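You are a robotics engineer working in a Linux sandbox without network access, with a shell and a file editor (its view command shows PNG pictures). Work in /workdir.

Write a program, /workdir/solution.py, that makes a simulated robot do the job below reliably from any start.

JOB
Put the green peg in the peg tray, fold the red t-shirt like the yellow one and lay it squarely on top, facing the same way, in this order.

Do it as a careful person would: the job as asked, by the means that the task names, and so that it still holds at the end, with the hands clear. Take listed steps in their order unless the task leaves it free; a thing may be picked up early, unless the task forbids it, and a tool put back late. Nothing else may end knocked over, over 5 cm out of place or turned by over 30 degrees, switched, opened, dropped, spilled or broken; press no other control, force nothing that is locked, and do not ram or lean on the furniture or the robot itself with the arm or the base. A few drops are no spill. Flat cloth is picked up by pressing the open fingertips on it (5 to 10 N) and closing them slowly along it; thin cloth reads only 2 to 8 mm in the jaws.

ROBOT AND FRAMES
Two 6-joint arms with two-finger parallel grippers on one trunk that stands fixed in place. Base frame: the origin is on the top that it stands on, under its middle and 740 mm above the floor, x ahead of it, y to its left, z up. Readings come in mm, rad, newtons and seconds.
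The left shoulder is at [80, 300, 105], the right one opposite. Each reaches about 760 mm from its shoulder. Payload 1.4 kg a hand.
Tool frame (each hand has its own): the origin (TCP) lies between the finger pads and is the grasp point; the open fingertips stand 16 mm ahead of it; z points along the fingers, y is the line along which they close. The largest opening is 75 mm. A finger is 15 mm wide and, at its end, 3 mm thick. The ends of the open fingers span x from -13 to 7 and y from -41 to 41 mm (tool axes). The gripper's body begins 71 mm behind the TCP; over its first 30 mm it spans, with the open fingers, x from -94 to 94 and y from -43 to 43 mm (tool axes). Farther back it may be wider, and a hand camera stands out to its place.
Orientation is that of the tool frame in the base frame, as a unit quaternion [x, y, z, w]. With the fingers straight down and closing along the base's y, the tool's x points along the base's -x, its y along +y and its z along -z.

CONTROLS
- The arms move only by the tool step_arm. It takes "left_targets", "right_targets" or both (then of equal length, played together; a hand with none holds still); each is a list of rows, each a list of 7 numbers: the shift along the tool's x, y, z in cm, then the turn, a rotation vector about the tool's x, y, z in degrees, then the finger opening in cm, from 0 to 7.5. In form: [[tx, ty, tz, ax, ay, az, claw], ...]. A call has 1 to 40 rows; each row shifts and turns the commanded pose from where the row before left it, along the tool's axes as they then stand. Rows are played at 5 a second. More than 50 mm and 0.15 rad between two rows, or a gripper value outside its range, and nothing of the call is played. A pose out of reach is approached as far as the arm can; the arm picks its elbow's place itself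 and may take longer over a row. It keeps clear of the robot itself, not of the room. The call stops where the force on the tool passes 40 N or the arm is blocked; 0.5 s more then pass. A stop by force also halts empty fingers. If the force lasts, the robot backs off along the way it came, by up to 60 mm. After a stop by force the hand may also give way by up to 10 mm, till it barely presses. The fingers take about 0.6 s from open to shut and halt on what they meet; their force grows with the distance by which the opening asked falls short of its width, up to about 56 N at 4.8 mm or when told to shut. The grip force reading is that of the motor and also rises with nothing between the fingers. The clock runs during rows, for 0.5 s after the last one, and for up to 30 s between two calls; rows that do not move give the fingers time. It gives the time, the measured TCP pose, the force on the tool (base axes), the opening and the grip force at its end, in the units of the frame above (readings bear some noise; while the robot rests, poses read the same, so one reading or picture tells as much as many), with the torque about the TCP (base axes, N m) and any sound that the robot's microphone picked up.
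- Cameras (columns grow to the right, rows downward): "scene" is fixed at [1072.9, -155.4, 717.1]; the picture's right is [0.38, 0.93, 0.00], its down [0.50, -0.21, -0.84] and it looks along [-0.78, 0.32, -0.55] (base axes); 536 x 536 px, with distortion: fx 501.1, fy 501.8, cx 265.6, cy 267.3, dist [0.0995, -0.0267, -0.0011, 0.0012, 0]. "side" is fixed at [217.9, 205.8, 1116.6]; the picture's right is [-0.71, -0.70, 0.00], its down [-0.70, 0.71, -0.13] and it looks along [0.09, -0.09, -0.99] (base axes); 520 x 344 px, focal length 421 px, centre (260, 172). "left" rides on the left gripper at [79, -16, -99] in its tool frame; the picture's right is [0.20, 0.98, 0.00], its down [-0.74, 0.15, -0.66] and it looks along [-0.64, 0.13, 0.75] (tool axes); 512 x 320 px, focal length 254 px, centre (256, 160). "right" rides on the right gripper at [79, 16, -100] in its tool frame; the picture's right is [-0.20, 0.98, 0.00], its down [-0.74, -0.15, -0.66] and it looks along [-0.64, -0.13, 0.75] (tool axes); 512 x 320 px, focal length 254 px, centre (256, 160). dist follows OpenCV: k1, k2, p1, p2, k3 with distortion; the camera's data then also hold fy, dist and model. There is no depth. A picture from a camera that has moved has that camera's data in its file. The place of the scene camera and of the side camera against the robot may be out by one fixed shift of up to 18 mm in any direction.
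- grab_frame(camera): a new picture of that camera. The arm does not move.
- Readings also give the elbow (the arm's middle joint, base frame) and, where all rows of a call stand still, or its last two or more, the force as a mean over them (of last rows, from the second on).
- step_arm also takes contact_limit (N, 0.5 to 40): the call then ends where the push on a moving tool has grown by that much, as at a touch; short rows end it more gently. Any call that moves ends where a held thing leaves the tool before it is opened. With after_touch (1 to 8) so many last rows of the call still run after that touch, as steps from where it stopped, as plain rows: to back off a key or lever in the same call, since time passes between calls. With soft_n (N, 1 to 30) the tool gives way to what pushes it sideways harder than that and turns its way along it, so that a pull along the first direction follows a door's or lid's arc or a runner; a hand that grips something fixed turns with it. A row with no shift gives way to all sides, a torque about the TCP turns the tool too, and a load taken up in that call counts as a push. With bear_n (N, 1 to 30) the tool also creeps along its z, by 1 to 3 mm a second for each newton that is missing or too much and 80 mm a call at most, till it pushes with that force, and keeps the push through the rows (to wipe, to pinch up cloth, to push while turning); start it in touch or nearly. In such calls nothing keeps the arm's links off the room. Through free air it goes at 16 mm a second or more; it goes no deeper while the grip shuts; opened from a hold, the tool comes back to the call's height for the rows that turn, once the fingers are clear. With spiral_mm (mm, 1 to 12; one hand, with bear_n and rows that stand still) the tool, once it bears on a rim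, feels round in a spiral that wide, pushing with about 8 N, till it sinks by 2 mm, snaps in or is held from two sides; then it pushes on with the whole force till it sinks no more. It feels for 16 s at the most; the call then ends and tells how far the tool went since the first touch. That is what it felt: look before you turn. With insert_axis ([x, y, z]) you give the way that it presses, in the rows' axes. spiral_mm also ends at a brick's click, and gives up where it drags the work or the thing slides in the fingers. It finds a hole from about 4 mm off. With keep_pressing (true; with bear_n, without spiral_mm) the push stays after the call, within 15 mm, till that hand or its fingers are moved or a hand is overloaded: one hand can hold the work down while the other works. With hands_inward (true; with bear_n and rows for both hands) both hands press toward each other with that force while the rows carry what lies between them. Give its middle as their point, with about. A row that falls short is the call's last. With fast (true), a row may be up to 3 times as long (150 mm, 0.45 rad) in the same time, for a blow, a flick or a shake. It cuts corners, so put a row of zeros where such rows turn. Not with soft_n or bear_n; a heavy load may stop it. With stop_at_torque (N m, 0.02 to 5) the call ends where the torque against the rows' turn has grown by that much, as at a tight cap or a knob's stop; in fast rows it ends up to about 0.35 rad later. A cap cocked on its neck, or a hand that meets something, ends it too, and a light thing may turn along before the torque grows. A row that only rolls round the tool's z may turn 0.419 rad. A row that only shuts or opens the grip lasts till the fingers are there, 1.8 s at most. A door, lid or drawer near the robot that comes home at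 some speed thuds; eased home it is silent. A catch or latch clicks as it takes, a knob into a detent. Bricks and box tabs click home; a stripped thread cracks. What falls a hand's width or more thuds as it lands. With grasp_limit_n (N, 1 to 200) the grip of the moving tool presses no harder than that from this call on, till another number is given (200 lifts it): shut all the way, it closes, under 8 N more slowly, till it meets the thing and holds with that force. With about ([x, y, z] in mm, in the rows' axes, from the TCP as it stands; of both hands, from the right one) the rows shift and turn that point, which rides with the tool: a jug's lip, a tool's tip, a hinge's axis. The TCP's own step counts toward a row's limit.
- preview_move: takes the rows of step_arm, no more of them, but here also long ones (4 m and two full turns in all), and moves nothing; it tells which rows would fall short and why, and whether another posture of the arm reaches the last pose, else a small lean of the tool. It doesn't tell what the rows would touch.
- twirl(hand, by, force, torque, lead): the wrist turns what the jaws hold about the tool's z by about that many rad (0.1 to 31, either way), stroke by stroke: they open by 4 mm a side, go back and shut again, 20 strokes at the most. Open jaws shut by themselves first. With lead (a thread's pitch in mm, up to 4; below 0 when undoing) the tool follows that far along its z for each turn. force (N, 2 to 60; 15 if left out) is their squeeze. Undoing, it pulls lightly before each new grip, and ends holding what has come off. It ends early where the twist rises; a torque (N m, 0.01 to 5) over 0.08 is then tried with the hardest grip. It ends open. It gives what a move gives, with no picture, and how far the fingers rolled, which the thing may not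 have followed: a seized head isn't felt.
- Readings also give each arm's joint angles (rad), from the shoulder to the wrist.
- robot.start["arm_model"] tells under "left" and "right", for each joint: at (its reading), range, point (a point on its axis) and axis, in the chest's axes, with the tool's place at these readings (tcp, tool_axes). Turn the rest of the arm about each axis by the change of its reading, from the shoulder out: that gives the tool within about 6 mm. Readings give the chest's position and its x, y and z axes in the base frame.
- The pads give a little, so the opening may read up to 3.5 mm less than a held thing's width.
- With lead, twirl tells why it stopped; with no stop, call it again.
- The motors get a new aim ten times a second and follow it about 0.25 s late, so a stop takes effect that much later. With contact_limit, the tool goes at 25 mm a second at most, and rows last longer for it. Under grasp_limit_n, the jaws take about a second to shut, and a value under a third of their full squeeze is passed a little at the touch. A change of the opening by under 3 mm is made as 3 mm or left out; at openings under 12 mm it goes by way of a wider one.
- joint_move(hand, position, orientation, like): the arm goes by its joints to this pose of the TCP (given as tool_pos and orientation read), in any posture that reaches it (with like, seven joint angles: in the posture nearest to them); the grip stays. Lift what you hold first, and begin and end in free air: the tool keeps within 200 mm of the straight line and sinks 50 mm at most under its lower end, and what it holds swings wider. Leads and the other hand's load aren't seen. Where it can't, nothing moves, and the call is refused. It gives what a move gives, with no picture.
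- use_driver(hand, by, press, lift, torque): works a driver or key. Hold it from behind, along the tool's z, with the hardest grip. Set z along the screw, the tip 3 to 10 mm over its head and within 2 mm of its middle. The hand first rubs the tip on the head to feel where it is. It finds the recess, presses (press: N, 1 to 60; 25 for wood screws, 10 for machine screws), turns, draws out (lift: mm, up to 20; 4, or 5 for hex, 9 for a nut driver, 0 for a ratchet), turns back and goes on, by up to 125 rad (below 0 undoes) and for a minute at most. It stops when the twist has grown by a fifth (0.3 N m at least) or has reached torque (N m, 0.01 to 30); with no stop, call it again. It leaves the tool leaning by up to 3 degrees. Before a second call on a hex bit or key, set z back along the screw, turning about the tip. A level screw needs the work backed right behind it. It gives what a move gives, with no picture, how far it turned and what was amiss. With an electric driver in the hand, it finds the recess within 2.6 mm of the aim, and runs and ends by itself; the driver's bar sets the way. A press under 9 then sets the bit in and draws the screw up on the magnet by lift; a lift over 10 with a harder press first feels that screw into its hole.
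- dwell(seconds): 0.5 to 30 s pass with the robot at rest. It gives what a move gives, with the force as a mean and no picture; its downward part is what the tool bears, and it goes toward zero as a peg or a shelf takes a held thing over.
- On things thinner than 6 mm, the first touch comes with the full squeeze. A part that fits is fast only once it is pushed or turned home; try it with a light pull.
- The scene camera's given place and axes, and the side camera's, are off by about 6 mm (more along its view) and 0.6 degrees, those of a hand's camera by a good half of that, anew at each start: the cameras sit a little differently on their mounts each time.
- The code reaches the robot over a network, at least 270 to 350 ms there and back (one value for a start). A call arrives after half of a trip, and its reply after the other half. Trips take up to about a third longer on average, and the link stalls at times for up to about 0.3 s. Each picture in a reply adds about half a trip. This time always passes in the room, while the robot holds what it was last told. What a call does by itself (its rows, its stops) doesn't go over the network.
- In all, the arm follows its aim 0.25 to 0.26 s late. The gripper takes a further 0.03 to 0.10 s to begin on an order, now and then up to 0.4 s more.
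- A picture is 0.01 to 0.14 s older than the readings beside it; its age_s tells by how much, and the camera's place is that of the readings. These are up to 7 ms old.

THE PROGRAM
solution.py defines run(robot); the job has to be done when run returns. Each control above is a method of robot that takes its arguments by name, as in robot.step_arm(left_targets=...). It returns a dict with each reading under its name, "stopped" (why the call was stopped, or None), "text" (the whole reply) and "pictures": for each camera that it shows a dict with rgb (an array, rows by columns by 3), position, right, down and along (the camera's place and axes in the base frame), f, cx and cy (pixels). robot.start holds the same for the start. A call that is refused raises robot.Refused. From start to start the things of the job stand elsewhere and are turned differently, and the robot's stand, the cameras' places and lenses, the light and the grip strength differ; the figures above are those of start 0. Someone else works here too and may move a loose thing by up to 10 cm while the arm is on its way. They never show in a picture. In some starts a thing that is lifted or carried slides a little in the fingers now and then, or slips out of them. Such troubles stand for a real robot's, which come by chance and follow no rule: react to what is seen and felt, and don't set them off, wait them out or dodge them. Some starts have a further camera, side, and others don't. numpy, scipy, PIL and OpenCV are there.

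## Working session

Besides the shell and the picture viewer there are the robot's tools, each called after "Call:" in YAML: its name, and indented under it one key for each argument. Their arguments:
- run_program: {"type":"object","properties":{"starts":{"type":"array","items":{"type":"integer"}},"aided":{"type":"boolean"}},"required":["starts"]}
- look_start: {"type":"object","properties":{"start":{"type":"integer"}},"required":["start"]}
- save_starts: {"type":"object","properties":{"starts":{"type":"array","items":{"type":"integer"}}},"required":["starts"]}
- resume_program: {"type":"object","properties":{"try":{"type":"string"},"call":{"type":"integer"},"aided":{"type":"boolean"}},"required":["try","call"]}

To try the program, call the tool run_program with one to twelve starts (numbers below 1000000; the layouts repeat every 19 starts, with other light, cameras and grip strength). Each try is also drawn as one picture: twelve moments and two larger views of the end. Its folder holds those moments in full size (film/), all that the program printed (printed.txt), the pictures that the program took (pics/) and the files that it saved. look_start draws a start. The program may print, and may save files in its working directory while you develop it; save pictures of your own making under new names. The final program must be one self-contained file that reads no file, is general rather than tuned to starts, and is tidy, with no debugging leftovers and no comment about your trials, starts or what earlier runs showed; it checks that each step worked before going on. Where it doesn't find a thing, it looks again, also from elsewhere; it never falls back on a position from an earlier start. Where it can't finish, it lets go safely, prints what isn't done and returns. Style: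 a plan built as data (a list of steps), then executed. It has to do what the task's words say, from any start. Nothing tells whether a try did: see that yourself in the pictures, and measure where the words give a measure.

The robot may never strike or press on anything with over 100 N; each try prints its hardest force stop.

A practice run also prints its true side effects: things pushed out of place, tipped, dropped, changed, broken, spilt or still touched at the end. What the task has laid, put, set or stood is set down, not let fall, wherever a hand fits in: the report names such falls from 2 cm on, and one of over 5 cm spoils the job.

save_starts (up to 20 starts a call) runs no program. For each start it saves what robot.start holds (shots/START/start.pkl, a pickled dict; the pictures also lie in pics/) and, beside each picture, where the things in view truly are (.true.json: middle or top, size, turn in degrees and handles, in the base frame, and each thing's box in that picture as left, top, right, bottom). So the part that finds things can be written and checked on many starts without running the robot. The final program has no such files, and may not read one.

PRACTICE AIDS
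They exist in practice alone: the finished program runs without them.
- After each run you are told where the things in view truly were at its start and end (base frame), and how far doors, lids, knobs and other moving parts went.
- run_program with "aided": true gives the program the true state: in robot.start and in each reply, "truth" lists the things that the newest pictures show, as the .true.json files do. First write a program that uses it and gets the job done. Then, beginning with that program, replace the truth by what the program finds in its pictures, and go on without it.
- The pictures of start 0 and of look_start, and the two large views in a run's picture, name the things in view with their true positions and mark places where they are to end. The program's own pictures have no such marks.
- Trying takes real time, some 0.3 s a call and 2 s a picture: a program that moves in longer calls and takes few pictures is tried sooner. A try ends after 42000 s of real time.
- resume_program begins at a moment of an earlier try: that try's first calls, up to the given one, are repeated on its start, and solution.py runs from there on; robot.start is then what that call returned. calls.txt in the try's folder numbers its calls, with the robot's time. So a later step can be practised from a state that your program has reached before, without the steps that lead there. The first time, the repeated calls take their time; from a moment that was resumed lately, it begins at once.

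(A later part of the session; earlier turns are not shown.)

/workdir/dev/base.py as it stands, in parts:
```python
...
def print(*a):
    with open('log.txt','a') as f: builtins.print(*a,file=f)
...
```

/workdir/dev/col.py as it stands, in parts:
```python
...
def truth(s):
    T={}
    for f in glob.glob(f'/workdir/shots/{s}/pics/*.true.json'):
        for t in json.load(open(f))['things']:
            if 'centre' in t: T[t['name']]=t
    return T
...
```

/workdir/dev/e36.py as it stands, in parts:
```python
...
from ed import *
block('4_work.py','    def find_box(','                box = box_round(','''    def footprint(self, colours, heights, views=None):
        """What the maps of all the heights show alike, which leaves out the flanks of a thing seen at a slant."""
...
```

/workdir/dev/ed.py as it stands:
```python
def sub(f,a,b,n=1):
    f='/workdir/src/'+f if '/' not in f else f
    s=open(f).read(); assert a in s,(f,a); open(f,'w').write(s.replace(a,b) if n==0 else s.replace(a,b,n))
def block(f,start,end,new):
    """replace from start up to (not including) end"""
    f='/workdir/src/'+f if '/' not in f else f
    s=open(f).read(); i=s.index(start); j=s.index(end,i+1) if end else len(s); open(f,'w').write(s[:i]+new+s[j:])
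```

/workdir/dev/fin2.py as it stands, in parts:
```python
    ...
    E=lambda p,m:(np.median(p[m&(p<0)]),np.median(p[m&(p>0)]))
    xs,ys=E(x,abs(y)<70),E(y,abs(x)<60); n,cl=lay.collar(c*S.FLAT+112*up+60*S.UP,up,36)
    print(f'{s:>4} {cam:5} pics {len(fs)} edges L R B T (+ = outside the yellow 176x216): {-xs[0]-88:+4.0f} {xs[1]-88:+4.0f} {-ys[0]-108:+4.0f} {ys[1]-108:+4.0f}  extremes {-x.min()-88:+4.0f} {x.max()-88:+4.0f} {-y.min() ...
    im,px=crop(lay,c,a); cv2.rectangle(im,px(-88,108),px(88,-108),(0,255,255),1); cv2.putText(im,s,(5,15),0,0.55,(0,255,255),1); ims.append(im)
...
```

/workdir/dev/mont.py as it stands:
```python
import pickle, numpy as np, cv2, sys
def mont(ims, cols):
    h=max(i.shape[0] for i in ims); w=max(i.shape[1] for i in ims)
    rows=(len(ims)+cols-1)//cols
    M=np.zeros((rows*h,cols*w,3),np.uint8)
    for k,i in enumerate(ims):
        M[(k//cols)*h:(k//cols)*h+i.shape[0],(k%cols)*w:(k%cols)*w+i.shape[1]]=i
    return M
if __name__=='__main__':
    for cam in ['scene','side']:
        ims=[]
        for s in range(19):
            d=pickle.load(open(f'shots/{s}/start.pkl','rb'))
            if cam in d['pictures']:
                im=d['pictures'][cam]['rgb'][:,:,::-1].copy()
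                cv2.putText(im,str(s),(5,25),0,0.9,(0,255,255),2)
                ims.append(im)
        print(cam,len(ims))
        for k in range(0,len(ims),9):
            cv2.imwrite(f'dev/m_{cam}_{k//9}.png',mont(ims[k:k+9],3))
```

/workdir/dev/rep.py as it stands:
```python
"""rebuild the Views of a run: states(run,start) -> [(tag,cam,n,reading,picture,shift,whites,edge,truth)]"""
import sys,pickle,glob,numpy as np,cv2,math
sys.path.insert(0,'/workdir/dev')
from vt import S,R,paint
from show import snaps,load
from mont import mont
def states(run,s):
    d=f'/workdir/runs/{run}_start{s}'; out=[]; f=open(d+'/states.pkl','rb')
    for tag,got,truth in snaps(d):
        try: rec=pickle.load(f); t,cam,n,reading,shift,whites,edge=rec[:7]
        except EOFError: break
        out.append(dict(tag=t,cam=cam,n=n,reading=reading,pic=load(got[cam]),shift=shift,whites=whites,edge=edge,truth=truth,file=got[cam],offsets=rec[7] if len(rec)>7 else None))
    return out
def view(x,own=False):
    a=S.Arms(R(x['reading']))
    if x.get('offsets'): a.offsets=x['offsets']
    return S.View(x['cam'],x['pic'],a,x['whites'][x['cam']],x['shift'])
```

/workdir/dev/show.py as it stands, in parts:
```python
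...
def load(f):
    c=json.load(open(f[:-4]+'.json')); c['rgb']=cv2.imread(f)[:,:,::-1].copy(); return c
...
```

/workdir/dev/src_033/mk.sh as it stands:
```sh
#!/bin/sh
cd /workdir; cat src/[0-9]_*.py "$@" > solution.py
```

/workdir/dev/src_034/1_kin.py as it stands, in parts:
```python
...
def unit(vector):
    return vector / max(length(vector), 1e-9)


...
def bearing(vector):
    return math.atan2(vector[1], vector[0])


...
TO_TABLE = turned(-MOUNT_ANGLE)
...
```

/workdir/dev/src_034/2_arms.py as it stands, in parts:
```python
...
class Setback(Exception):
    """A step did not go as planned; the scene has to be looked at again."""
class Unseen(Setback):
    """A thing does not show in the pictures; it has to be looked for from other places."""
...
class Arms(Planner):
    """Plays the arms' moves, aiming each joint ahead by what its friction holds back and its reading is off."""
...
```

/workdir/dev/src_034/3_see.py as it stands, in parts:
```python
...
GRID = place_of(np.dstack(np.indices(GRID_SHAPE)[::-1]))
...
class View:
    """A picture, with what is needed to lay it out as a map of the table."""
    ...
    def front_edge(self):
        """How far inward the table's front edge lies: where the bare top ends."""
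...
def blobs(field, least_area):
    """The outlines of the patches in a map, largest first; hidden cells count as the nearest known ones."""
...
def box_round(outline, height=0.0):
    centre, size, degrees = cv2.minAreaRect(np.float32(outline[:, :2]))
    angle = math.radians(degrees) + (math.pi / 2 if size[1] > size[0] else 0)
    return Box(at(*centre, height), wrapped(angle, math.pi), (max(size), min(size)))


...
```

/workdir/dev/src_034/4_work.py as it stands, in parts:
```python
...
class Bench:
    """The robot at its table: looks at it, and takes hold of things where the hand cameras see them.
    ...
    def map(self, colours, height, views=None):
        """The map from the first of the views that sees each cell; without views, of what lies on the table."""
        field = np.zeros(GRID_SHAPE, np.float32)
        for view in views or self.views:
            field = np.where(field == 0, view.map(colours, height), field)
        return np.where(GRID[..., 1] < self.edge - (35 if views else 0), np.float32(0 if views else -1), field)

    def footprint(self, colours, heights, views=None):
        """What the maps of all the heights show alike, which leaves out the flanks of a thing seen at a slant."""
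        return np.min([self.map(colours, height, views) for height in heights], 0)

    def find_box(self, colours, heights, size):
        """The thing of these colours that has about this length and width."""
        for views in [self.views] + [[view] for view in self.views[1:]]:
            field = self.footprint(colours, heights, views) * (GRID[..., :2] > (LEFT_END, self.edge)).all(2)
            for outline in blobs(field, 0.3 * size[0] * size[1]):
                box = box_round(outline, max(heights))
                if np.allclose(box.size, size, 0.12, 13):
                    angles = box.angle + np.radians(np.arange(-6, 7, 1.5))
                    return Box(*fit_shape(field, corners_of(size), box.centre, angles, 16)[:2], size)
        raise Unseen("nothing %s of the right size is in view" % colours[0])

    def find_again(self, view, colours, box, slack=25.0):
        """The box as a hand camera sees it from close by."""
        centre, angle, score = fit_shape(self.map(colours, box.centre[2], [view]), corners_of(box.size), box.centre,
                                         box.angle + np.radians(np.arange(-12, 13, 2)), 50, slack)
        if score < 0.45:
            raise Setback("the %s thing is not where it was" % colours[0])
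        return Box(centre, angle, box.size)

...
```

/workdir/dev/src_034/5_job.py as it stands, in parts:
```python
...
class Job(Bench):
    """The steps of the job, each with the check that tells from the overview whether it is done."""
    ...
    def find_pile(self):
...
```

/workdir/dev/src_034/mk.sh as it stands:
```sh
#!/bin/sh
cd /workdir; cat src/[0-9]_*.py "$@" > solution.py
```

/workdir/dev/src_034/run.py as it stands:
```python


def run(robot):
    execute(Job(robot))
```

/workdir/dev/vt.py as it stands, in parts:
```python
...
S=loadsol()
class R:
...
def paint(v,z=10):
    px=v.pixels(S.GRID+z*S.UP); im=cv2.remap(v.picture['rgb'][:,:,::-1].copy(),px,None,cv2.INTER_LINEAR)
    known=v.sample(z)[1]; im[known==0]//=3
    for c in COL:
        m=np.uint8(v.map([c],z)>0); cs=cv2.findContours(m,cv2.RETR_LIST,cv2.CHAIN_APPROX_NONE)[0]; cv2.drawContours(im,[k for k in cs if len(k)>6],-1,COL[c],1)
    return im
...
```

Call:
run_program:
  starts: [497,499,502,505,507,508,509,510,511,512,513,521]

```text
start 497: the program ran to its end; ended at 253 s after 97 calls; force stops 0; side effects: none; picture: runs/034_start497/film.png
truly, at the start (base frame, mm): green peg middle [315.0, -24.0, 8.0], turned 12.0 degrees; peg tray top [390.0, 568.0, 5.0], turned 9.0 degrees; red t-shirt middle [294.0, 173.0, 26.0], its own corners (two of the hem, then the upper outer ends) [[281.0, 187.0, 1.0], [284.0, 121.0, 1.0], [287.0, 78.0, 5.0], [270.0, 269.0, 1.0]], the middle of its top edge [241.0, 71.0, 1.0], 24% lying open; peg tray middle [390.0, 568.0, 15.0], turned 9.0 degrees; folded yellow t-shirt middle [660.0, 421.0, 31.0], turned 41.0 degrees; folded blue t-shirt middle [661.0, 420.0, 10.0], turned 39.0 degrees; blue peg middle [391.0, 590.0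, 13.0], turned 12.0 degrees
truly, at the end (base frame, mm): green peg middle [393.0, 553.0, 13.0], turned 8.0 degrees; peg tray top [390.0, 568.0, 5.0], turned 9.0 degrees; red t-shirt middle [650.0, 420.0, 54.0], its own corners (two of the hem, then the upper outer ends) [[577.0, 469.0, 43.0], [565.0, 483.0, 44.0], [594.0, 406.0, 51.0], [679.0, 463.0, 43.0]], the middle of its top edge [542.0, 468.0, 50.0], 27% lying open; blue peg middle [391.0, 590.0, 13.0], turned 12.0 degrees; peg tray middle [390.0, 568.0, 15.0], turned 9.0 degrees
Done.

start 499: the program ran to its end; ended at 239 s after 91 calls; force stops 0; side effects: none; picture: runs/034_start499/film.png
truly, at the start (base frame, mm): green peg middle [181.0, -95.0, 8.0], turned 174.0 degrees; peg tray top [321.0, 423.0, 5.0], turned 76.0 degrees; red t-shirt middle [230.0, 71.0, 26.0], its own corners (two of the hem, then the upper outer ends) [[219.0, 87.0, 1.0], [213.0, 20.0, 1.0], [210.0, -22.0, 5.0], [219.0, 169.0, 1.0]], the middle of its top edge [163.0, -23.0, 1.0], 24% lying open; folded yellow t-shirt middle [541.0, 309.0, 31.0], turned 52.0 degrees; folded blue t-shirt middle [536.0, 304.0, 10.0], turned 50.0 degrees; peg tray middle [321.0, 423.0, 15.0], turned 76.0 degrees; blue peg middle [301.0, 433.0, 13.0], turned 79.0 degrees
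truly, at the end (base frame, mm): green peg middle [331.0, 424.0, 13.0], turned -104.0 degrees; peg tray top [321.0, 423.0, 5.0], turned 76.0 degrees; red t-shirt middle [545.0, 307.0, 53.0], its own corners (two of the hem, then the upper outer ends) [[488.0, 368.0, 43.0], [504.0, 389.0, 44.0], [505.0, 302.0, 51.0], [570.0, 365.0, 42.0]], the middle of its top edge [456.0, 380.0, 43.0], 27% lying open; blue peg middle [301.0, 433.0, 13.0], turned 79.0 degrees; peg tray middle [321.0, 423.0, 15.0], turned 76.0 degrees
Done.

start 502: the program ran to its end; ended at 270 s after 107 calls; force stops 0; side effects: none; picture: runs/034_start502/film.png
truly, at the start (base frame, mm): green peg middle [117.0, 15.0, 8.0], turned 165.0 degrees; peg tray top [410.0, 508.0, 5.0], turned 29.0 degrees; red t-shirt middle [405.0, 144.0, 26.0], its own corners (two of the hem, then the upper outer ends) [[401.0, 162.0, 1.0], [372.0, 102.0, 1.0], [355.0, 63.0, 5.0], [429.0, 240.0, 1.0]], the middle of its top edge [310.0, 79.0, 1.0], 24% lying open; peg tray middle [410.0, 508.0, 15.0], turned 29.0 degrees; blue peg middle [404.0, 530.0, 13.0], turned 32.0 degrees; folded yellow t-shirt middle [672.0, 448.0, 31.0], turned 46.0 degrees; folded blue t-shirt middle [671.0, 445.0, 10.0], turned 43.0 degrees
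truly, at the end (base frame, mm): green peg middle [420.0, 496.0, 13.0], turned -151.0 degrees; peg tray top [410.0, 508.0, 5.0], turned 29.0 degrees; red t-shirt middle [662.0, 444.0, 53.0], its own corners (two of the hem, then the upper outer ends) [[578.0, 475.0, 43.0], [584.0, 522.0, 43.0], [621.0, 431.0, 51.0], [662.0, 488.0, 43.0]], the middle of its top edge [568.0, 498.0, 49.0], 28% lying open; blue peg middle [404.0, 530.0, 13.0], turned 32.0 degrees; peg tray middle [410.0, 508.0, 15.0], turned 29.0 degrees
Done.

start 505: the program ran to its end; ended at 257 s after 96 calls; force stops 0; side effects: none; picture: runs/034_start505/film.png
truly, at the start (base frame, mm): green peg middle [171.0, 18.0, 8.0], turned -142.0 degrees; peg tray top [388.0, 495.0, 5.0], turned 28.0 degrees; red t-shirt middle [348.0, 209.0, 26.0], its own corners (two of the hem, then the upper outer ends) [[343.0, 227.0, 1.0], [314.0, 167.0, 1.0], [296.0, 129.0, 5.0], [373.0, 304.0, 1.0]], the middle of its top edge [252.0, 145.0, 1.0], 24% lying open; peg tray middle [388.0, 495.0, 15.0], turned 28.0 degrees; blue peg middle [382.0, 516.0, 13.0], turned 31.0 degrees; folded yellow t-shirt middle [666.0, 438.0, 31.0], turned 51.0 degrees; folded blue t-shirt middle [661.0, 433.0, 10.0], turned 49.0 degrees
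truly, at the end (base frame, mm): green peg middle [390.0, 491.0, 13.0], turned 36.0 degrees; peg tray top [388.0, 495.0, 5.0], turned 28.0 degrees; red t-shirt middle [656.0, 451.0, 54.0], its own corners (two of the hem, then the upper outer ends) [[552.0, 477.0, 43.0], [582.0, 502.0, 43.0], [606.0, 429.0, 52.0], [661.0, 494.0, 43.0]], the middle of its top edge [555.0, 505.0, 53.0], 27% lying open; blue peg middle [382.0, 516.0, 13.0], turned 31.0 degrees; peg tray middle [388.0, 495.0, 15.0], turned 28.0 degrees
Done.

start 507: the program ran to its end; ended at 232 s after 90 calls; force stops 0; side effects: none; picture: runs/034_start507/film.png
truly, at the start (base frame, mm): green peg middle [273.0, -64.0, 8.0], turned 25.0 degrees; peg tray top [355.0, 448.0, 5.0], turned 84.0 degrees; red t-shirt middle [330.0, 196.0, 26.0], its own corners (two of the hem, then the upper outer ends) [[318.0, 211.0, 1.0], [320.0, 144.0, 1.0], [323.0, 102.0, 5.0], [306.0, 292.0, 1.0]], the middle of its top edge [276.0, 95.0, 1.0], 24% lying open; folded yellow t-shirt middle [559.0, 319.0, 31.0], turned 43.0 degrees; peg tray middle [355.0, 448.0, 15.0], turned 84.0 degrees; folded blue t-shirt middle [559.0, 318.0, 10.0], turned 41.0 degrees; blue peg middle [334.0, 455.0, 13.0], turned 87.0 degrees
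truly, at the end (base frame, mm): green peg middle [366.0, 448.0, 13.0], turned 84.0 degrees; peg tray top [355.0, 448.0, 5.0], turned 84.0 degrees; red t-shirt middle [565.0, 318.0, 53.0], its own corners (two of the hem, then the upper outer ends) [[531.0, 397.0, 43.0], [552.0, 433.0, 43.0], [556.0, 300.0, 51.0], [562.0, 361.0, 43.0]], the middle of its top edge [480.0, 388.0, 47.0], 27% lying open; blue peg middle [334.0, 455.0, 13.0], turned 87.0 degrees; peg tray middle [355.0, 448.0, 15.0], turned 84.0 degrees
Done.

start 508: the program ran to its end; ended at 248 s after 95 calls; force stops 0; side effects: none; picture: runs/034_start508/film.png
truly, at the start (base frame, mm): green peg middle [156.0, -32.0, 8.0], turned -65.0 degrees; peg tray top [375.0, 478.0, 5.0], turned 38.0 degrees; red t-shirt middle [390.0, 152.0, 26.0], its own corners (two of the hem, then the upper outer ends) [[387.0, 170.0, 1.0], [355.0, 111.0, 1.0], [336.0, 74.0, 5.0], [419.0, 246.0, 1.0]], the middle of its top edge [293.0, 91.0, 1.0], 24% lying open; peg tray middle [375.0, 478.0, 15.0], turned 38.0 degrees; blue peg middle [365.0, 498.0, 13.0], turned 41.0 degrees; folded yellow t-shirt middle [643.0, 351.0, 31.0], turned 48.0 degrees; folded blue t-shirt middle [640.0, 348.0, 10.0], turned 45.0 degrees
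truly, at the end (base frame, mm): green peg middle [379.0, 470.0, 13.0], turned 41.0 degrees; peg tray top [375.0, 478.0, 5.0], turned 38.0 degrees; red t-shirt middle [634.0, 346.0, 53.0], its own corners (two of the hem, then the upper outer ends) [[575.0, 401.0, 43.0], [598.0, 443.0, 48.0], [597.0, 345.0, 53.0], [646.0, 388.0, 42.0]], the middle of its top edge [542.0, 413.0, 45.0], 28% lying open; blue peg middle [365.0, 498.0, 13.0], turned 41.0 degrees; peg tray middle [375.0, 478.0, 15.0], turned 38.0 degrees
Done.

start 509: the program ran to its end; ended at 259 s after 99 calls; force stops 0; side effects: none; picture: runs/034_start509/film.png
truly, at the start (base frame, mm): green peg middle [247.0, -120.0, 8.0], turned -99.0 degrees; peg tray top [412.0, 441.0, 5.0], turned 23.0 degrees; red t-shirt middle [297.0, 48.0, 26.0], its own corners (two of the hem, then the upper outer ends) [[283.0, 61.0, 1.0], [293.0, -5.0, 1.0], [300.0, -47.0, 5.0], [264.0, 141.0, 1.0]], the middle of its top edge [255.0, -58.0, 1.0], 24% lying open; peg tray middle [412.0, 441.0, 15.0], turned 23.0 degrees; folded yellow t-shirt middle [557.0, 251.0, 31.0], turned 50.0 degrees; blue peg middle [408.0, 463.0, 13.0], turned 26.0 degrees; folded blue t-shirt middle [552.0, 247.0, 10.0], turned 48.0 degrees
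truly, at the end (base frame, mm): green peg middle [416.0, 430.0, 13.0], turned 24.0 degrees; peg tray top [412.0, 441.0, 5.0], turned 23.0 degrees; red t-shirt middle [556.0, 240.0, 54.0], its own corners (two of the hem, then the upper outer ends) [[513.0, 297.0, 43.0], [509.0, 317.0, 44.0], [511.0, 246.0, 52.0], [578.0, 286.0, 42.0]], the middle of its top edge [465.0, 311.0, 43.0], 28% lying open; blue peg middle [408.0, 463.0, 13.0], turned 26.0 degrees; peg tray middle [412.0, 441.0, 15.0], turned 23.0 degrees
Done.

start 510: the program ran to its end; ended at 245 s after 93 calls; force stops 0; side effects: none; picture: runs/034_start510/film.png
truly, at the start (base frame, mm): green peg middle [233.0, -151.0, 8.0], turned -134.0 degrees; peg tray top [401.0, 396.0, 5.0], turned 48.0 degrees; red t-shirt middle [354.0, 79.0, 26.0], its own corners (two of the hem, then the upper outer ends) [[345.0, 96.0, 1.0], [333.0, 30.0, 1.0], [326.0, -12.0, 5.0], [353.0, 178.0, 1.0]], the middle of its top edge [279.0, -8.0, 1.0], 24% lying open; peg tray middle [401.0, 396.0, 15.0], turned 48.0 degrees; blue peg middle [388.0, 415.0, 13.0], turned 51.0 degrees; folded yellow t-shirt middle [578.0, 270.0, 31.0], turned 44.0 degrees; folded blue t-shirt middle [578.0, 267.0, 10.0], turned 42.0 degrees
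truly, at the end (base frame, mm): green peg middle [409.0, 388.0, 13.0], turned -131.0 degrees; peg tray top [401.0, 396.0, 5.0], turned 48.0 degrees; red t-shirt middle [569.0, 262.0, 53.0], its own corners (two of the hem, then the upper outer ends) [[490.0, 326.0, 43.0], [508.0, 347.0, 43.0], [532.0, 233.0, 52.0], [567.0, 298.0, 44.0]], the middle of its top edge [497.0, 343.0, 57.0], 27% lying open; blue peg middle [388.0, 415.0, 13.0], turned 51.0 degrees; peg tray middle [401.0, 396.0, 15.0], turned 48.0 degrees
Done.

start 511: the program ran to its end; ended at 235 s after 86 calls; force stops 0; side effects: none; picture: runs/034_start511/film.png
truly, at the start (base frame, mm): green peg middle [59.0, -107.0, 8.0], turned -159.0 degrees; peg tray top [349.0, 372.0, 5.0], turned 13.0 degrees; red t-shirt middle [205.0, -17.0, 26.0], its own corners (two of the hem, then the upper outer ends) [[191.0, -5.0, 1.0], [202.0, -70.0, 1.0], [210.0, -112.0, 5.0], [169.0, 75.0, 1.0]], the middle of its top edge [164.0, -125.0, 1.0], 24% lying open; peg tray middle [349.0, 372.0, 15.0], turned 13.0 degrees; blue peg middle [349.0, 394.0, 13.0], turned 16.0 degrees; folded yellow t-shirt middle [477.0, 170.0, 31.0], turned 39.0 degrees; folded blue t-shirt middle [479.0, 170.0, 10.0], turned 36.0 degrees
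truly, at the end (base frame, mm): green peg middle [347.0, 359.0, 13.0], turned -169.0 degrees; peg tray top [349.0, 372.0, 5.0], turned 13.0 degrees; red t-shirt middle [469.0, 142.0, 54.0], its own corners (two of the hem, then the upper outer ends) [[414.0, 201.0, 44.0], [464.0, 212.0, 60.0], [429.0, 162.0, 50.0], [478.0, 183.0, 43.0]], the middle of its top edge [375.0, 219.0, 51.0], 27% lying open; blue peg middle [349.0, 394.0, 13.0], turned 16.0 degrees; peg tray middle [349.0, 372.0, 15.0], turned 13.0 degrees; seedling pot middle [346.0, 841.0, 43.0], turned -45.0 degrees
Done.

start 512: the program ran to its end; ended at 244 s after 91 calls; force stops 0; side effects: none; picture: runs/034_start512/film.png
truly, at the start (base frame, mm): green peg middle [191.0, 6.0, 8.0], turned -164.0 degrees; peg tray top [427.0, 518.0, 5.0], turned 10.0 degrees; red t-shirt middle [399.0, 123.0, 26.0], its own corners (two of the hem, then the upper outer ends) [[398.0, 142.0, 1.0], [359.0, 88.0, 1.0], [335.0, 54.0, 5.0], [439.0, 211.0, 1.0]], the middle of its top edge [294.0, 77.0, 1.0], 24% lying open; folded yellow t-shirt middle [565.0, 259.0, 31.0], turned 47.0 degrees; folded blue t-shirt middle [564.0, 255.0, 10.0], turned 45.0 degrees; peg tray middle [427.0, 518.0, 15.0], turned 10.0 degrees; blue peg middle [428.0, 541.0, 13.0], turned 13.0 degrees
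truly, at the end (base frame, mm): green peg middle [428.0, 495.0, 13.0], turned -170.0 degrees; peg tray top [427.0, 517.0, 5.0], turned 10.0 degrees; red t-shirt middle [567.0, 248.0, 53.0], its own corners (two of the hem, then the upper outer ends) [[509.0, 296.0, 43.0], [534.0, 323.0, 45.0], [525.0, 242.0, 53.0], [575.0, 299.0, 43.0]], the middle of its top edge [478.0, 329.0, 45.0], 29% lying open; blue peg middle [428.0, 539.0, 13.0], turned 12.0 degrees; peg tray middle [427.0, 517.0, 15.0], turned 10.0 degrees
Done.

start 513: the program ran to its end; ended at 254 s after 94 calls; force stops 0; side effects: none; picture: runs/034_start513/film.png
truly, at the start (base frame, mm): green peg middle [252.0, -82.0, 8.0], turned 65.0 degrees; peg tray top [421.0, 533.0, 5.0], turned 42.0 degrees; red t-shirt middle [318.0, 105.0, 26.0], its own corners (two of the hem, then the upper outer ends) [[306.0, 119.0, 1.0], [310.0, 52.0, 1.0], [313.0, 10.0, 5.0], [293.0, 200.0, 1.0]], the middle of its top edge [266.0, 2.0, 1.0], 24% lying open; folded yellow t-shirt middle [606.0, 292.0, 31.0], turned 46.0 degrees; folded blue t-shirt middle [605.0, 289.0, 10.0], turned 43.0 degrees; peg tray middle [421.0, 533.0, 15.0], turned 42.0 degrees; blue peg middle [410.0, 552.0, 13.0], turned 45.0 degrees
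truly, at the end (base frame, mm): green peg middle [437.0, 532.0, 13.0], turned -139.0 degrees; peg tray top [421.0, 533.0, 5.0], turned 42.0 degrees; red t-shirt middle [599.0, 275.0, 54.0], its own corners (two of the hem, then the upper outer ends) [[542.0, 344.0, 43.0], [567.0, 365.0, 43.0], [565.0, 287.0, 54.0], [628.0, 318.0, 43.0]], the middle of its top edge [521.0, 357.0, 46.0], 28% lying open; blue peg middle [410.0, 552.0, 13.0], turned 45.0 degrees; peg tray middle [421.0, 533.0, 15.0], turned 42.0 degrees
Done.

start 521: the program ran to its end; ended at 273 s after 107 calls; force stops 0; side effects: none; picture: runs/034_start521/film.png
truly, at the start (base frame, mm): green peg middle [117.0, 15.0, 8.0], turned 165.0 degrees; peg tray top [410.0, 508.0, 5.0], turned 29.0 degrees; red t-shirt middle [405.0, 144.0, 26.0], its own corners (two of the hem, then the upper outer ends) [[401.0, 162.0, 1.0], [372.0, 102.0, 1.0], [355.0, 63.0, 5.0], [429.0, 240.0, 1.0]], the middle of its top edge [310.0, 79.0, 1.0], 24% lying open; peg tray middle [410.0, 508.0, 15.0], turned 29.0 degrees; blue peg middle [404.0, 530.0, 13.0], turned 32.0 degrees; folded yellow t-shirt middle [672.0, 448.0, 31.0], turned 46.0 degrees; folded blue t-shirt middle [671.0, 445.0, 10.0], turned 43.0 degrees
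truly, at the end (base frame, mm): green peg middle [421.0, 495.0, 13.0], turned -150.0 degrees; peg tray top [410.0, 508.0, 5.0], turned 29.0 degrees; red t-shirt middle [657.0, 460.0, 53.0], its own corners (two of the hem, then the upper outer ends) [[590.0, 507.0, 43.0], [586.0, 548.0, 44.0], [630.0, 445.0, 52.0], [649.0, 493.0, 43.0]], the middle of its top edge [554.0, 506.0, 43.0], 28% lying open; blue peg middle [404.0, 530.0, 13.0], turned 32.0 degrees; peg tray middle [410.0, 508.0, 15.0], turned 29.0 degrees
Done.
```

```bash
cd /workdir && sed -i 's/n,cl=lay.collar(c\*S.FLAT+112\*up+60\*S.UP,up,36)/n,cl=lay.collar(c*S.FLAT+(ys[1]-2)*up+60*S.UP,up,36); n=n+c/' dev/fin2.py && python3 dev/fin2.py 034 | sed 's/edges L R B T (+ = outside the yellow 176x216)/LRBT/'
```

```text
 497 side  pics 29 LRBT:   +2   +2   +8   +0  extremes   +4   +4  +14   +8  size 184 238 collar -10   -0 0.38 yaw 90
 499 side  pics 29 LRBT:   +4   +4   +2   +9  extremes   +7   +7   +6  +16  size 190 238 collar  -4   +0 0.46 yaw 92
 502 side  pics 34 LRBT:  +10   +5   +3   -3  extremes  +15   +9   +7   +5  size 200 228 collar  +2   -0 0.22 yaw 89
 505 side  pics 29 LRBT:   +0   +8   -1   +3  extremes   +3  +10   +8   +8  size 189 232 collar  +2   +0 0.27 yaw 97
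 507 side  pics 29 LRBT:   +0   +8   +2   +5  extremes   +2  +10   +8  +12  size 187 236 collar  +2   +0 0.67 yaw 88
 508 side  pics 29 LRBT:   +9   +4   +3   +3  extremes  +10   +6   +9   +8  size 193 233 collar  -8   +0 0.29 yaw 93
 509 side  pics 30 LRBT:   +6   +6  +10   +2  extremes  +11   +7  +19   +9  size 194 244 collar  -6   -0 0.54 yaw 89
 510 side  pics 29 LRBT:   +5   +3  -16  +12  extremes   +8   +5  -10  +16  size 189 222 collar  +8   +0 0.30 yaw 93
 511 side  pics 29 LRBT:   -8   +6   +2   +7  extremes   -5   +8   +4  +12  size 179 232 collar  -4   +0 0.15 yaw 93
 512 side  pics 29 LRBT:   +6  +10   +3   +7  extremes  +10  +12   +7  +12  size 198 234 collar  +4   -0 0.19 yaw 93
 513 side  pics 29 LRBT:   +9   +0   +7   +1  extremes  +20   +7  +17   +7  size 203 240 collar  +0   +0 0.74 yaw 89
 521 side  pics 34 LRBT:   +2   +7   +2   +4  extremes   +2   +8   +6  +10  size 186 232 collar  +8   +0 0.45 yaw 90
```

View /workdir/dev/o0.png

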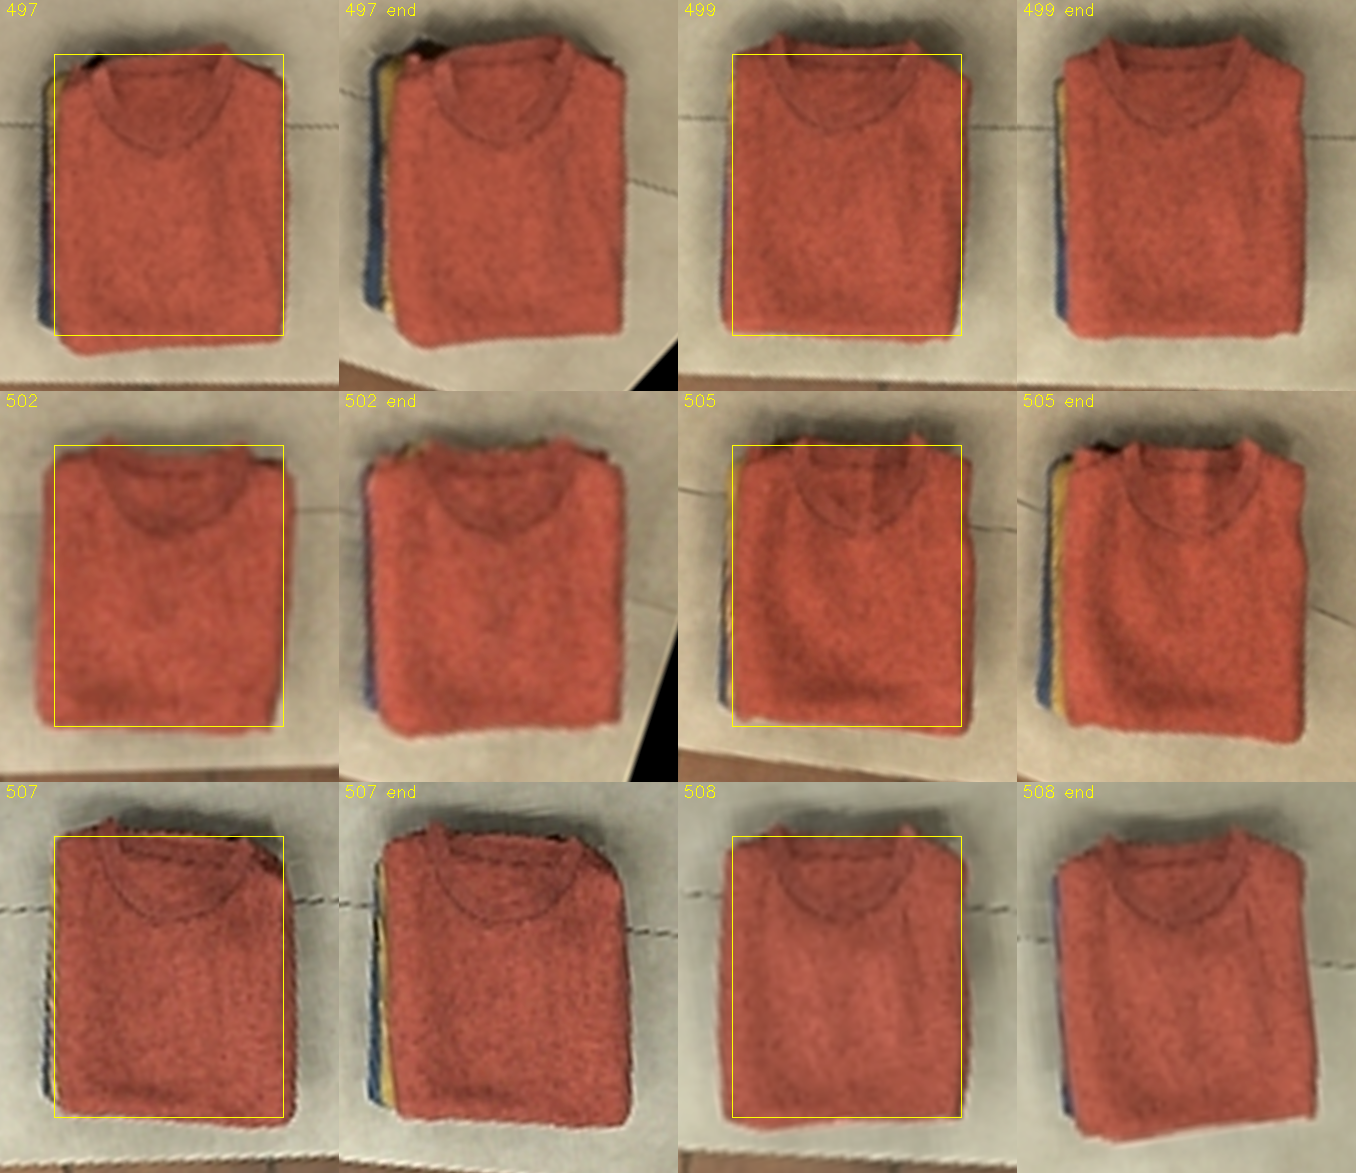

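View /workdir/dev/o1.png

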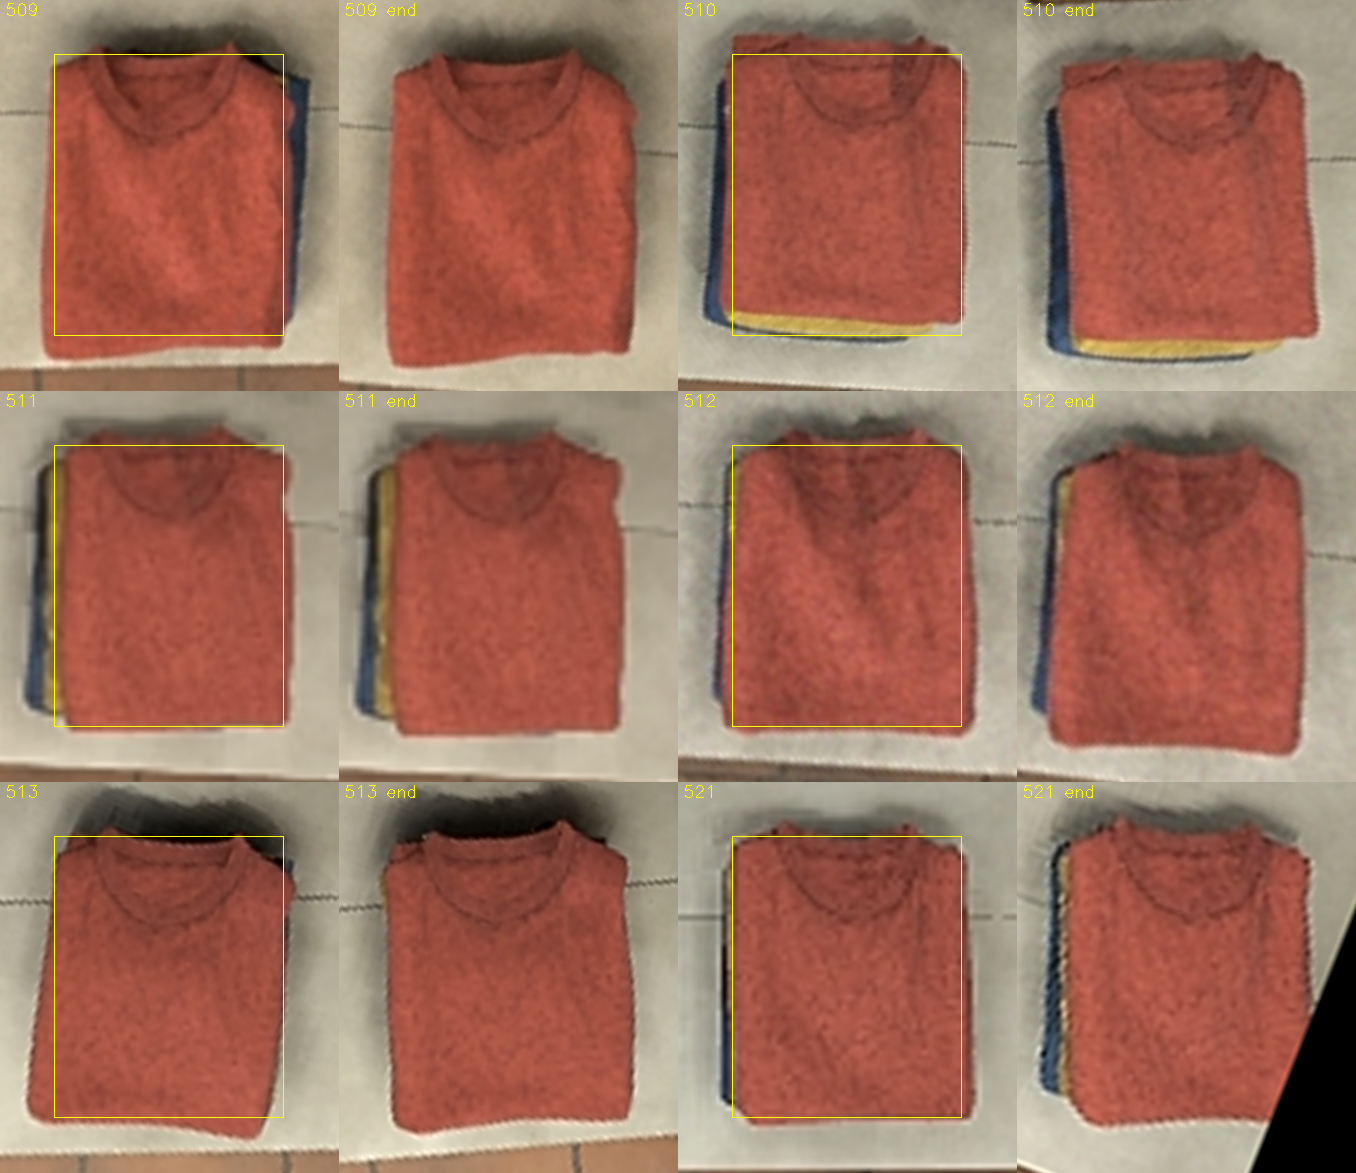

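```bash
cd /workdir && ls runs/034_start502/pics/*.png | sed 's/.*\///;s/.png//' | tr '\n' ' '; echo; ls runs/034_start521/pics/*.png | sed 's/.*\///;s/.png//' | tr '\n' ' '; echo; ls runs/034_start505/pics/*.png | sed 's/.*\///;s/.png//' | tr '\n' ' '; echo; head -5 runs/034_start502/calls.txt | cut -c1-200; cat dev/pre.py | head -30
```

```text
000_left 000_right 000_scene 000_side 003_left 004_right 007_side 008_scene 009_side 012_left 015_left 019_left 027_side 030_left 032_left 035_left 038_side 039_scene 042_right 043_left 054_side 057_right 058_left 070_side 073_left 074_right 084_side 095_side 099_left 100_right 104_right 105_left 118_side 137_side 
000_left 000_right 000_scene 000_side 003_left 004_right 007_side 008_scene 009_side 012_left 015_left 020_left 027_side 030_left 032_left 035_left 038_side 039_scene 042_right 043_left 054_side 057_right 058_left 070_side 073_left 074_right 084_side 095_side 099_left 100_right 104_right 105_left 118_side 137_side 
000_left 000_right 000_scene 000_side 003_left 004_right 007_side 008_scene 009_side 012_left 015_left 020_left 026_side 029_right 030_left 041_side 044_right 045_left 057_side 060_left 061_right 072_side 083_side 087_left 088_right 092_right 093_left 105_side 124_side 
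1 5.7 s step_arm
2 6.0 s grab_frame
3 6.5 s grab_frame
4 13.1 s step_arm
5 13.5 s grab_frame
"""python3 dev/pre.py RUN starts: spread, halved and left-hand picture before the lay"""
import sys,os,pickle; sys.path.insert(0,'/workdir/dev')
from rep import *
from show import uvmap
run=sys.argv[1]; ims=[]
for s in sys.argv[2:]:
    d=f'/workdir/runs/{run}_start{s}'; fs=sorted(glob.glob(d+'/pics/*.png')); cam=fs[-1].split('_')[-1][:-4]
    hand=max(i for i,f in enumerate(fs) if f.endswith('right.png'))
    ov=[f for f in fs[:hand] if f.endswith(cam+'.png')]
    for f in ov[-3],ov[-1]:
        im,px=uvmap(load(f),z=5,res=1.25,u0=50,u1=600,v0=-420,v1=0); im=np.uint8(np.clip(im*(170/np.percentile(im,80)),0,255)); cv2.putText(im,s,(5,20),0,0.7,(0,255,255),2); ims.append(im)
    f=[f for f in fs if f.endswith('left.png')][-1]; im=cv2.imread(f)[:,36:476]; ims.append(np.uint8(np.clip(im*(170/np.percentile(im,85)),0,255)))
cv2.imwrite('/workdir/dev/o.png',mont(ims,3))
```

```bash
cd /workdir && cat > dev/t29.py <<'EOF'
import sys,os,pickle; sys.path.insert(0,'/workdir/dev')
from rep import *
base=pickle.load(open('/workdir/shots/0/start.pkl','rb')); arms=S.Arms(R(base)); arms.posture=lambda hands=S.HANDS: S.PARKED
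ims=[]
for s,ns in (('502',('009','027')),('521',('009','027'))):
    for n in ns:
        v=S.View('side',load(f'/workdir/runs/034_start{s}/pics/{n}_side.png'),arms)
        job=S.Job(R(base)); job.arms=arms; job.views=[v]; job.edge=v.front_edge()
        f=job.footprint(S.TRAY_COLOURS,(0,30),job.views)*(S.GRID[...,1]>job.edge)
        print(s,n,[(S.box_round(o).centre.round().tolist(),np.round(S.box_round(o).size).tolist()) for o in S.blobs(f,3000)])
        ims.append(paint(v,15)[::-1][20:230,330:560].copy())
        try: job.find_pile(); print(job.pile)
        except S.Unseen as e: print(e)
cv2.imwrite('/workdir/dev/o.png',cv2.resize(np.hstack(ims),None,None,1.5,1.5))
EOF
python3 dev/t29.py
```

```text
502 009 [([638.0, 56.0, 0.0], [145.0, 81.0])]
Box(centre=array([ 780., -172.,   39.]), angle=np.float64(1.6231562043547265), size=(216.0, 176.0))
502 027 []
Box(centre=array([ 780., -172.,   39.]), angle=np.float64(1.6231562043547265), size=(216.0, 176.0))
521 009 [([660.0, 81.0, 0.0], [148.0, 83.0])]
Box(centre=array([ 802., -146.,   39.]), angle=np.float64(1.6231562043547265), size=(216.0, 176.0))
521 027 [([660.0, 81.0, 0.0], [147.0, 83.0])]
Box(centre=array([ 802., -146.,   39.]), angle=np.float64(1.6231562043547265), size=(216.0, 176.0))
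```

View /workdir/dev/o.png

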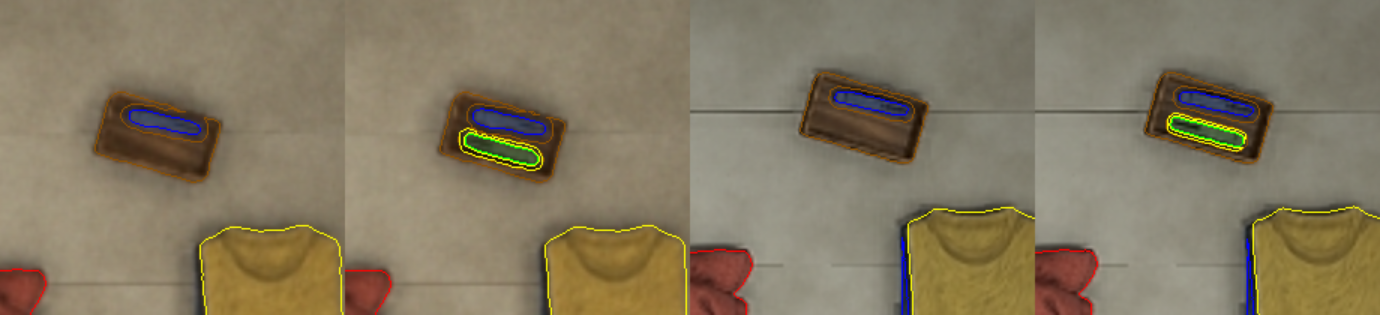

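```bash
cd /workdir && cat > dev/e37.py <<'EOF'
import sys; sys.path.insert(0,'/workdir/dev')
from ed import *
block('4_work.py','    def footprint(','    def find_box(','''    def footprint(self, colours, heights, views=None, gaps=1):
        """What the maps of all the heights show alike, with gaps of so many cells closed.

        That leaves out the flanks of a thing seen at a slant.
        """
        return np.min([ndimage.grey_closing(self.map(colours, height, views), gaps) for height in heights], 0)

''')
sub('4_work.py','self.footprint(colours, heights, views) *','self.footprint(colours, heights, views, 7) *')
EOF
python3 dev/e37.py && src/mk.sh src/run.py && cat > dev/t30.py <<'EOF'
import sys,os,pickle; sys.path.insert(0,'/workdir/dev')
from rep import *
base=pickle.load(open('/workdir/shots/0/start.pkl','rb')); arms=S.Arms(R(base)); arms.posture=lambda hands=S.HANDS: S.PARKED
out={1:[],7:[]}
for d in sorted(glob.glob('/workdir/runs/03[234]_start*')+glob.glob('/workdir/runs/026_start*')):
    fs=[f for f in sorted(glob.glob(d+'/pics/*_s*.png')) if '000_' not in f]
    for f in fs[:5]:
        cam=f.split('_')[-1][:-4]; v=S.View(cam,load(f),arms)
        job=S.Job(R(base)); job.arms=arms; job.views=[v]; job.edge=v.front_edge()
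        for g in out:
            job.footprint=lambda c,h,views,gaps: S.Bench.footprint(job,c,h,views,g)
            try: job.find_box(S.TRAY_COLOURS,(0,30),S.TRAY_SIZE)
            except S.Unseen: out[g].append(d[-12:].replace('_start',':')+' '+f.split('/')[-1][:-4])
for g in out: print(g,len(out[g]),out[g])
EOF
python3 dev/t30.py; python3 dev/t25.py | cut -c1-260 | grep -v lost
```

```text
1 8 ['026:253 026_side', '026:253 041_side', '033:426 026_side', '033:431 008_scene', '034:499 008_scene', '034:502 027_side', '034:502 038_side', '034:505 008_scene']
7 4 ['026:271 008_scene', '033:431 008_scene', '034:499 008_scene', '034:505 008_scene']
side peg tray n 91 found 61 mean [ 1.4  1.5 -0.3] sd [9.3 8.5 1.3] min [-16.2 -15.3  -2.4] max [20.9 20.1  6.8]
side green peg n 91 found 90 mean [-2.1 -1.2 -0.3] sd [9.1 8.3 1.1] min [-23.2 -18.5  -2.6] max [17.7 19.7  2.4]
scene peg tray n 91 found 75 mean [-2.3  6.9 -0.3] sd [10.7 14.8  1.8] min [-25.9 -23.4 -10.5] max [31.9 60.6  3.3]
scene green peg n 91 found 85 mean [-6.8  3.   0.1] sd [12.1 13.1  1.2] min [-32.3 -25.2  -3.4] max [27.2 40.9  4.4]
```

```bash
cd /workdir && cat > dev/e38.py <<'EOF'
import sys; sys.path.insert(0,'/workdir/dev')
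from ed import *
sub('4_work.py','''        return np.min([ndimage.grey_closing(self.map(colours, height, views), gaps) for height in heights], 0)
''','''        maps = np.array([self.map(colours, height, views) for height in heights])
        closed = ndimage.grey_closing(maps, (1, gaps, gaps))
        return np.where(closed > 0, closed, maps).min(0)
''')
EOF
python3 dev/e38.py && src/mk.sh src/run.py && python3 dev/t30.py | tail -1; python3 dev/t25.py | cut -c1-260 | grep -v lost
```

```text
7 4 ['026:271 008_scene', '033:431 008_scene', '034:499 008_scene', '034:505 008_scene']
side peg tray n 91 found 76 mean [1.3 1.8 1. ] sd [10.1  9.3 10.2] min [-35.2 -15.3  -2.4] max [20.9 39.5 89. ]
side green peg n 91 found 91 mean [-2.3 -1.1 -0.3] sd [9.2 8.2 1.1] min [-23.2 -18.5  -2.6] max [17.7 19.7  2.4]
scene peg tray n 91 found 81 mean [-2.1  6.9 -0.1] sd [10.7 14.8  1.5] min [-26.  -23.4  -7.3] max [31.9 60.6  3.3]
scene green peg n 91 found 87 mean [-6.6  3.1  0.1] sd [12.  13.1  1.2] min [-32.3 -25.2  -3.4] max [27.2 40.9  4.4]
```

```bash
cd /workdir && python3 - <<'EOF'
import sys; sys.path.insert(0,'/workdir/dev')
from ed import *
sub('4_work.py','raise Setback("the %s thing is not where it was" % colours[0])','raise Unseen("the %s thing is not where it was" % colours[0])')
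EOF
src/mk.sh src/run.py; cat > dev/t31.py <<'EOF'
import sys,pickle,math,numpy as np
sys.path.insert(0,'/workdir/dev')
from vt import S
from col import truth
for s in range(19):
    T=truth(s); t=T['red t-shirt']; oc=np.array(t['own_corners']); A=S.unit((S.TO_TABLE@(oc[3]-oc[2]))*S.FLAT)
    f=lambda n:'%4.0f %4.0f'%tuple((S.TO_TABLE@T[n]['centre'])[:2])
    print('%2d'%s,'heap',f('red t-shirt'),'%4.0f'%math.degrees(S.bearing(A)),'| pile',f('folded yellow t-shirt'),'%3.0f'%(T['folded yellow t-shirt']['yaw']+45),'| tray',f('peg tray'),'%4.0f'%(T['peg tray']['yaw']-45),'| peg',f('green peg'),'| edge',-332 if s in (3,4,5,6,8,11,13) else -382,[n for n in T if n not in ('red t-shirt','folded yellow t-shirt','folded blue t-shirt','peg tray','green peg','blue peg')])
EOF
python3 dev/t31.py
```

```text
 0 heap  299 -151   51 | pile  635 -222  91 | tray  675   79   -3 | peg  120 -236 | edge -382 []
 1 heap  325 -147   18 | pile  592 -218  86 | tray  533   33    0 | peg    8 -283 | edge -382 []
 2 heap  359 -163    9 | pile  717 -221  95 | tray  594   27   16 | peg   64 -308 | edge -382 []
 3 heap  330  -86   50 | pile  764 -169  86 | tray  677  126  -36 | peg  206 -240 | edge -332 []
 4 heap  285 -170   30 | pile  692 -177  91 | tray  602  109    5 | peg  125 -207 | edge -332 []
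 5 heap  213 -112   42 | pile  601 -164  97 | tray  526   72   31 | peg   61 -195 | edge -332 []
 6 heap  444 -113   23 | pile  765 -165  98 | tray  726  129  -28 | peg   33 -237 | edge -332 []
 7 heap  387 -187   28 | pile  758 -219  97 | tray  653  107  -15 | peg  267  -51 | edge -382 []
 8 heap  388 -185   22 | pile  792 -158  91 | tray  649   69  -16 | peg   93  -72 | edge -332 []
 9 heap  393 -106   43 | pile  737 -219  90 | tray  686    0  -13 | peg  175 -273 | edge -382 []
10 heap  338 -153   44 | pile  576 -219  94 | tray  706   20   17 | peg   -9 -286 | edge -382 []
11 heap  394  -98   21 | pile  781 -161  96 | tray  624   76  -17 | peg  134 -108 | edge -332 []
12 heap  335 -147   46 | pile  649 -211  88 | tray  660  114   26 | peg  174  -59 | edge -382 []
13 heap  372  -95   50 | pile  621 -170  88 | tray  568   66   39 | peg  148 -238 | edge -332 []
14 heap  383 -168   19 | pile  703 -206  93 | tray  603   73   -7 | peg   88 -133 | edge -382 []
15 heap  244 -176   56 | pile  571 -216  95 | tray  603   21  -22 | peg   90 -260 | edge -382 []
16 heap  306 -194   37 | pile  600 -218  89 | tray  564   -4    3 | peg   58 -272 | edge -382 []
17 heap  133 -157   57 | pile  457 -217  84 | tray  510   16  -32 | peg  -34 -117 | edge -382 []
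18 heap  369 -195   11 | pile  583 -216  92 | tray  668   64  -35 | peg  139 -131 | edge -382 []
```

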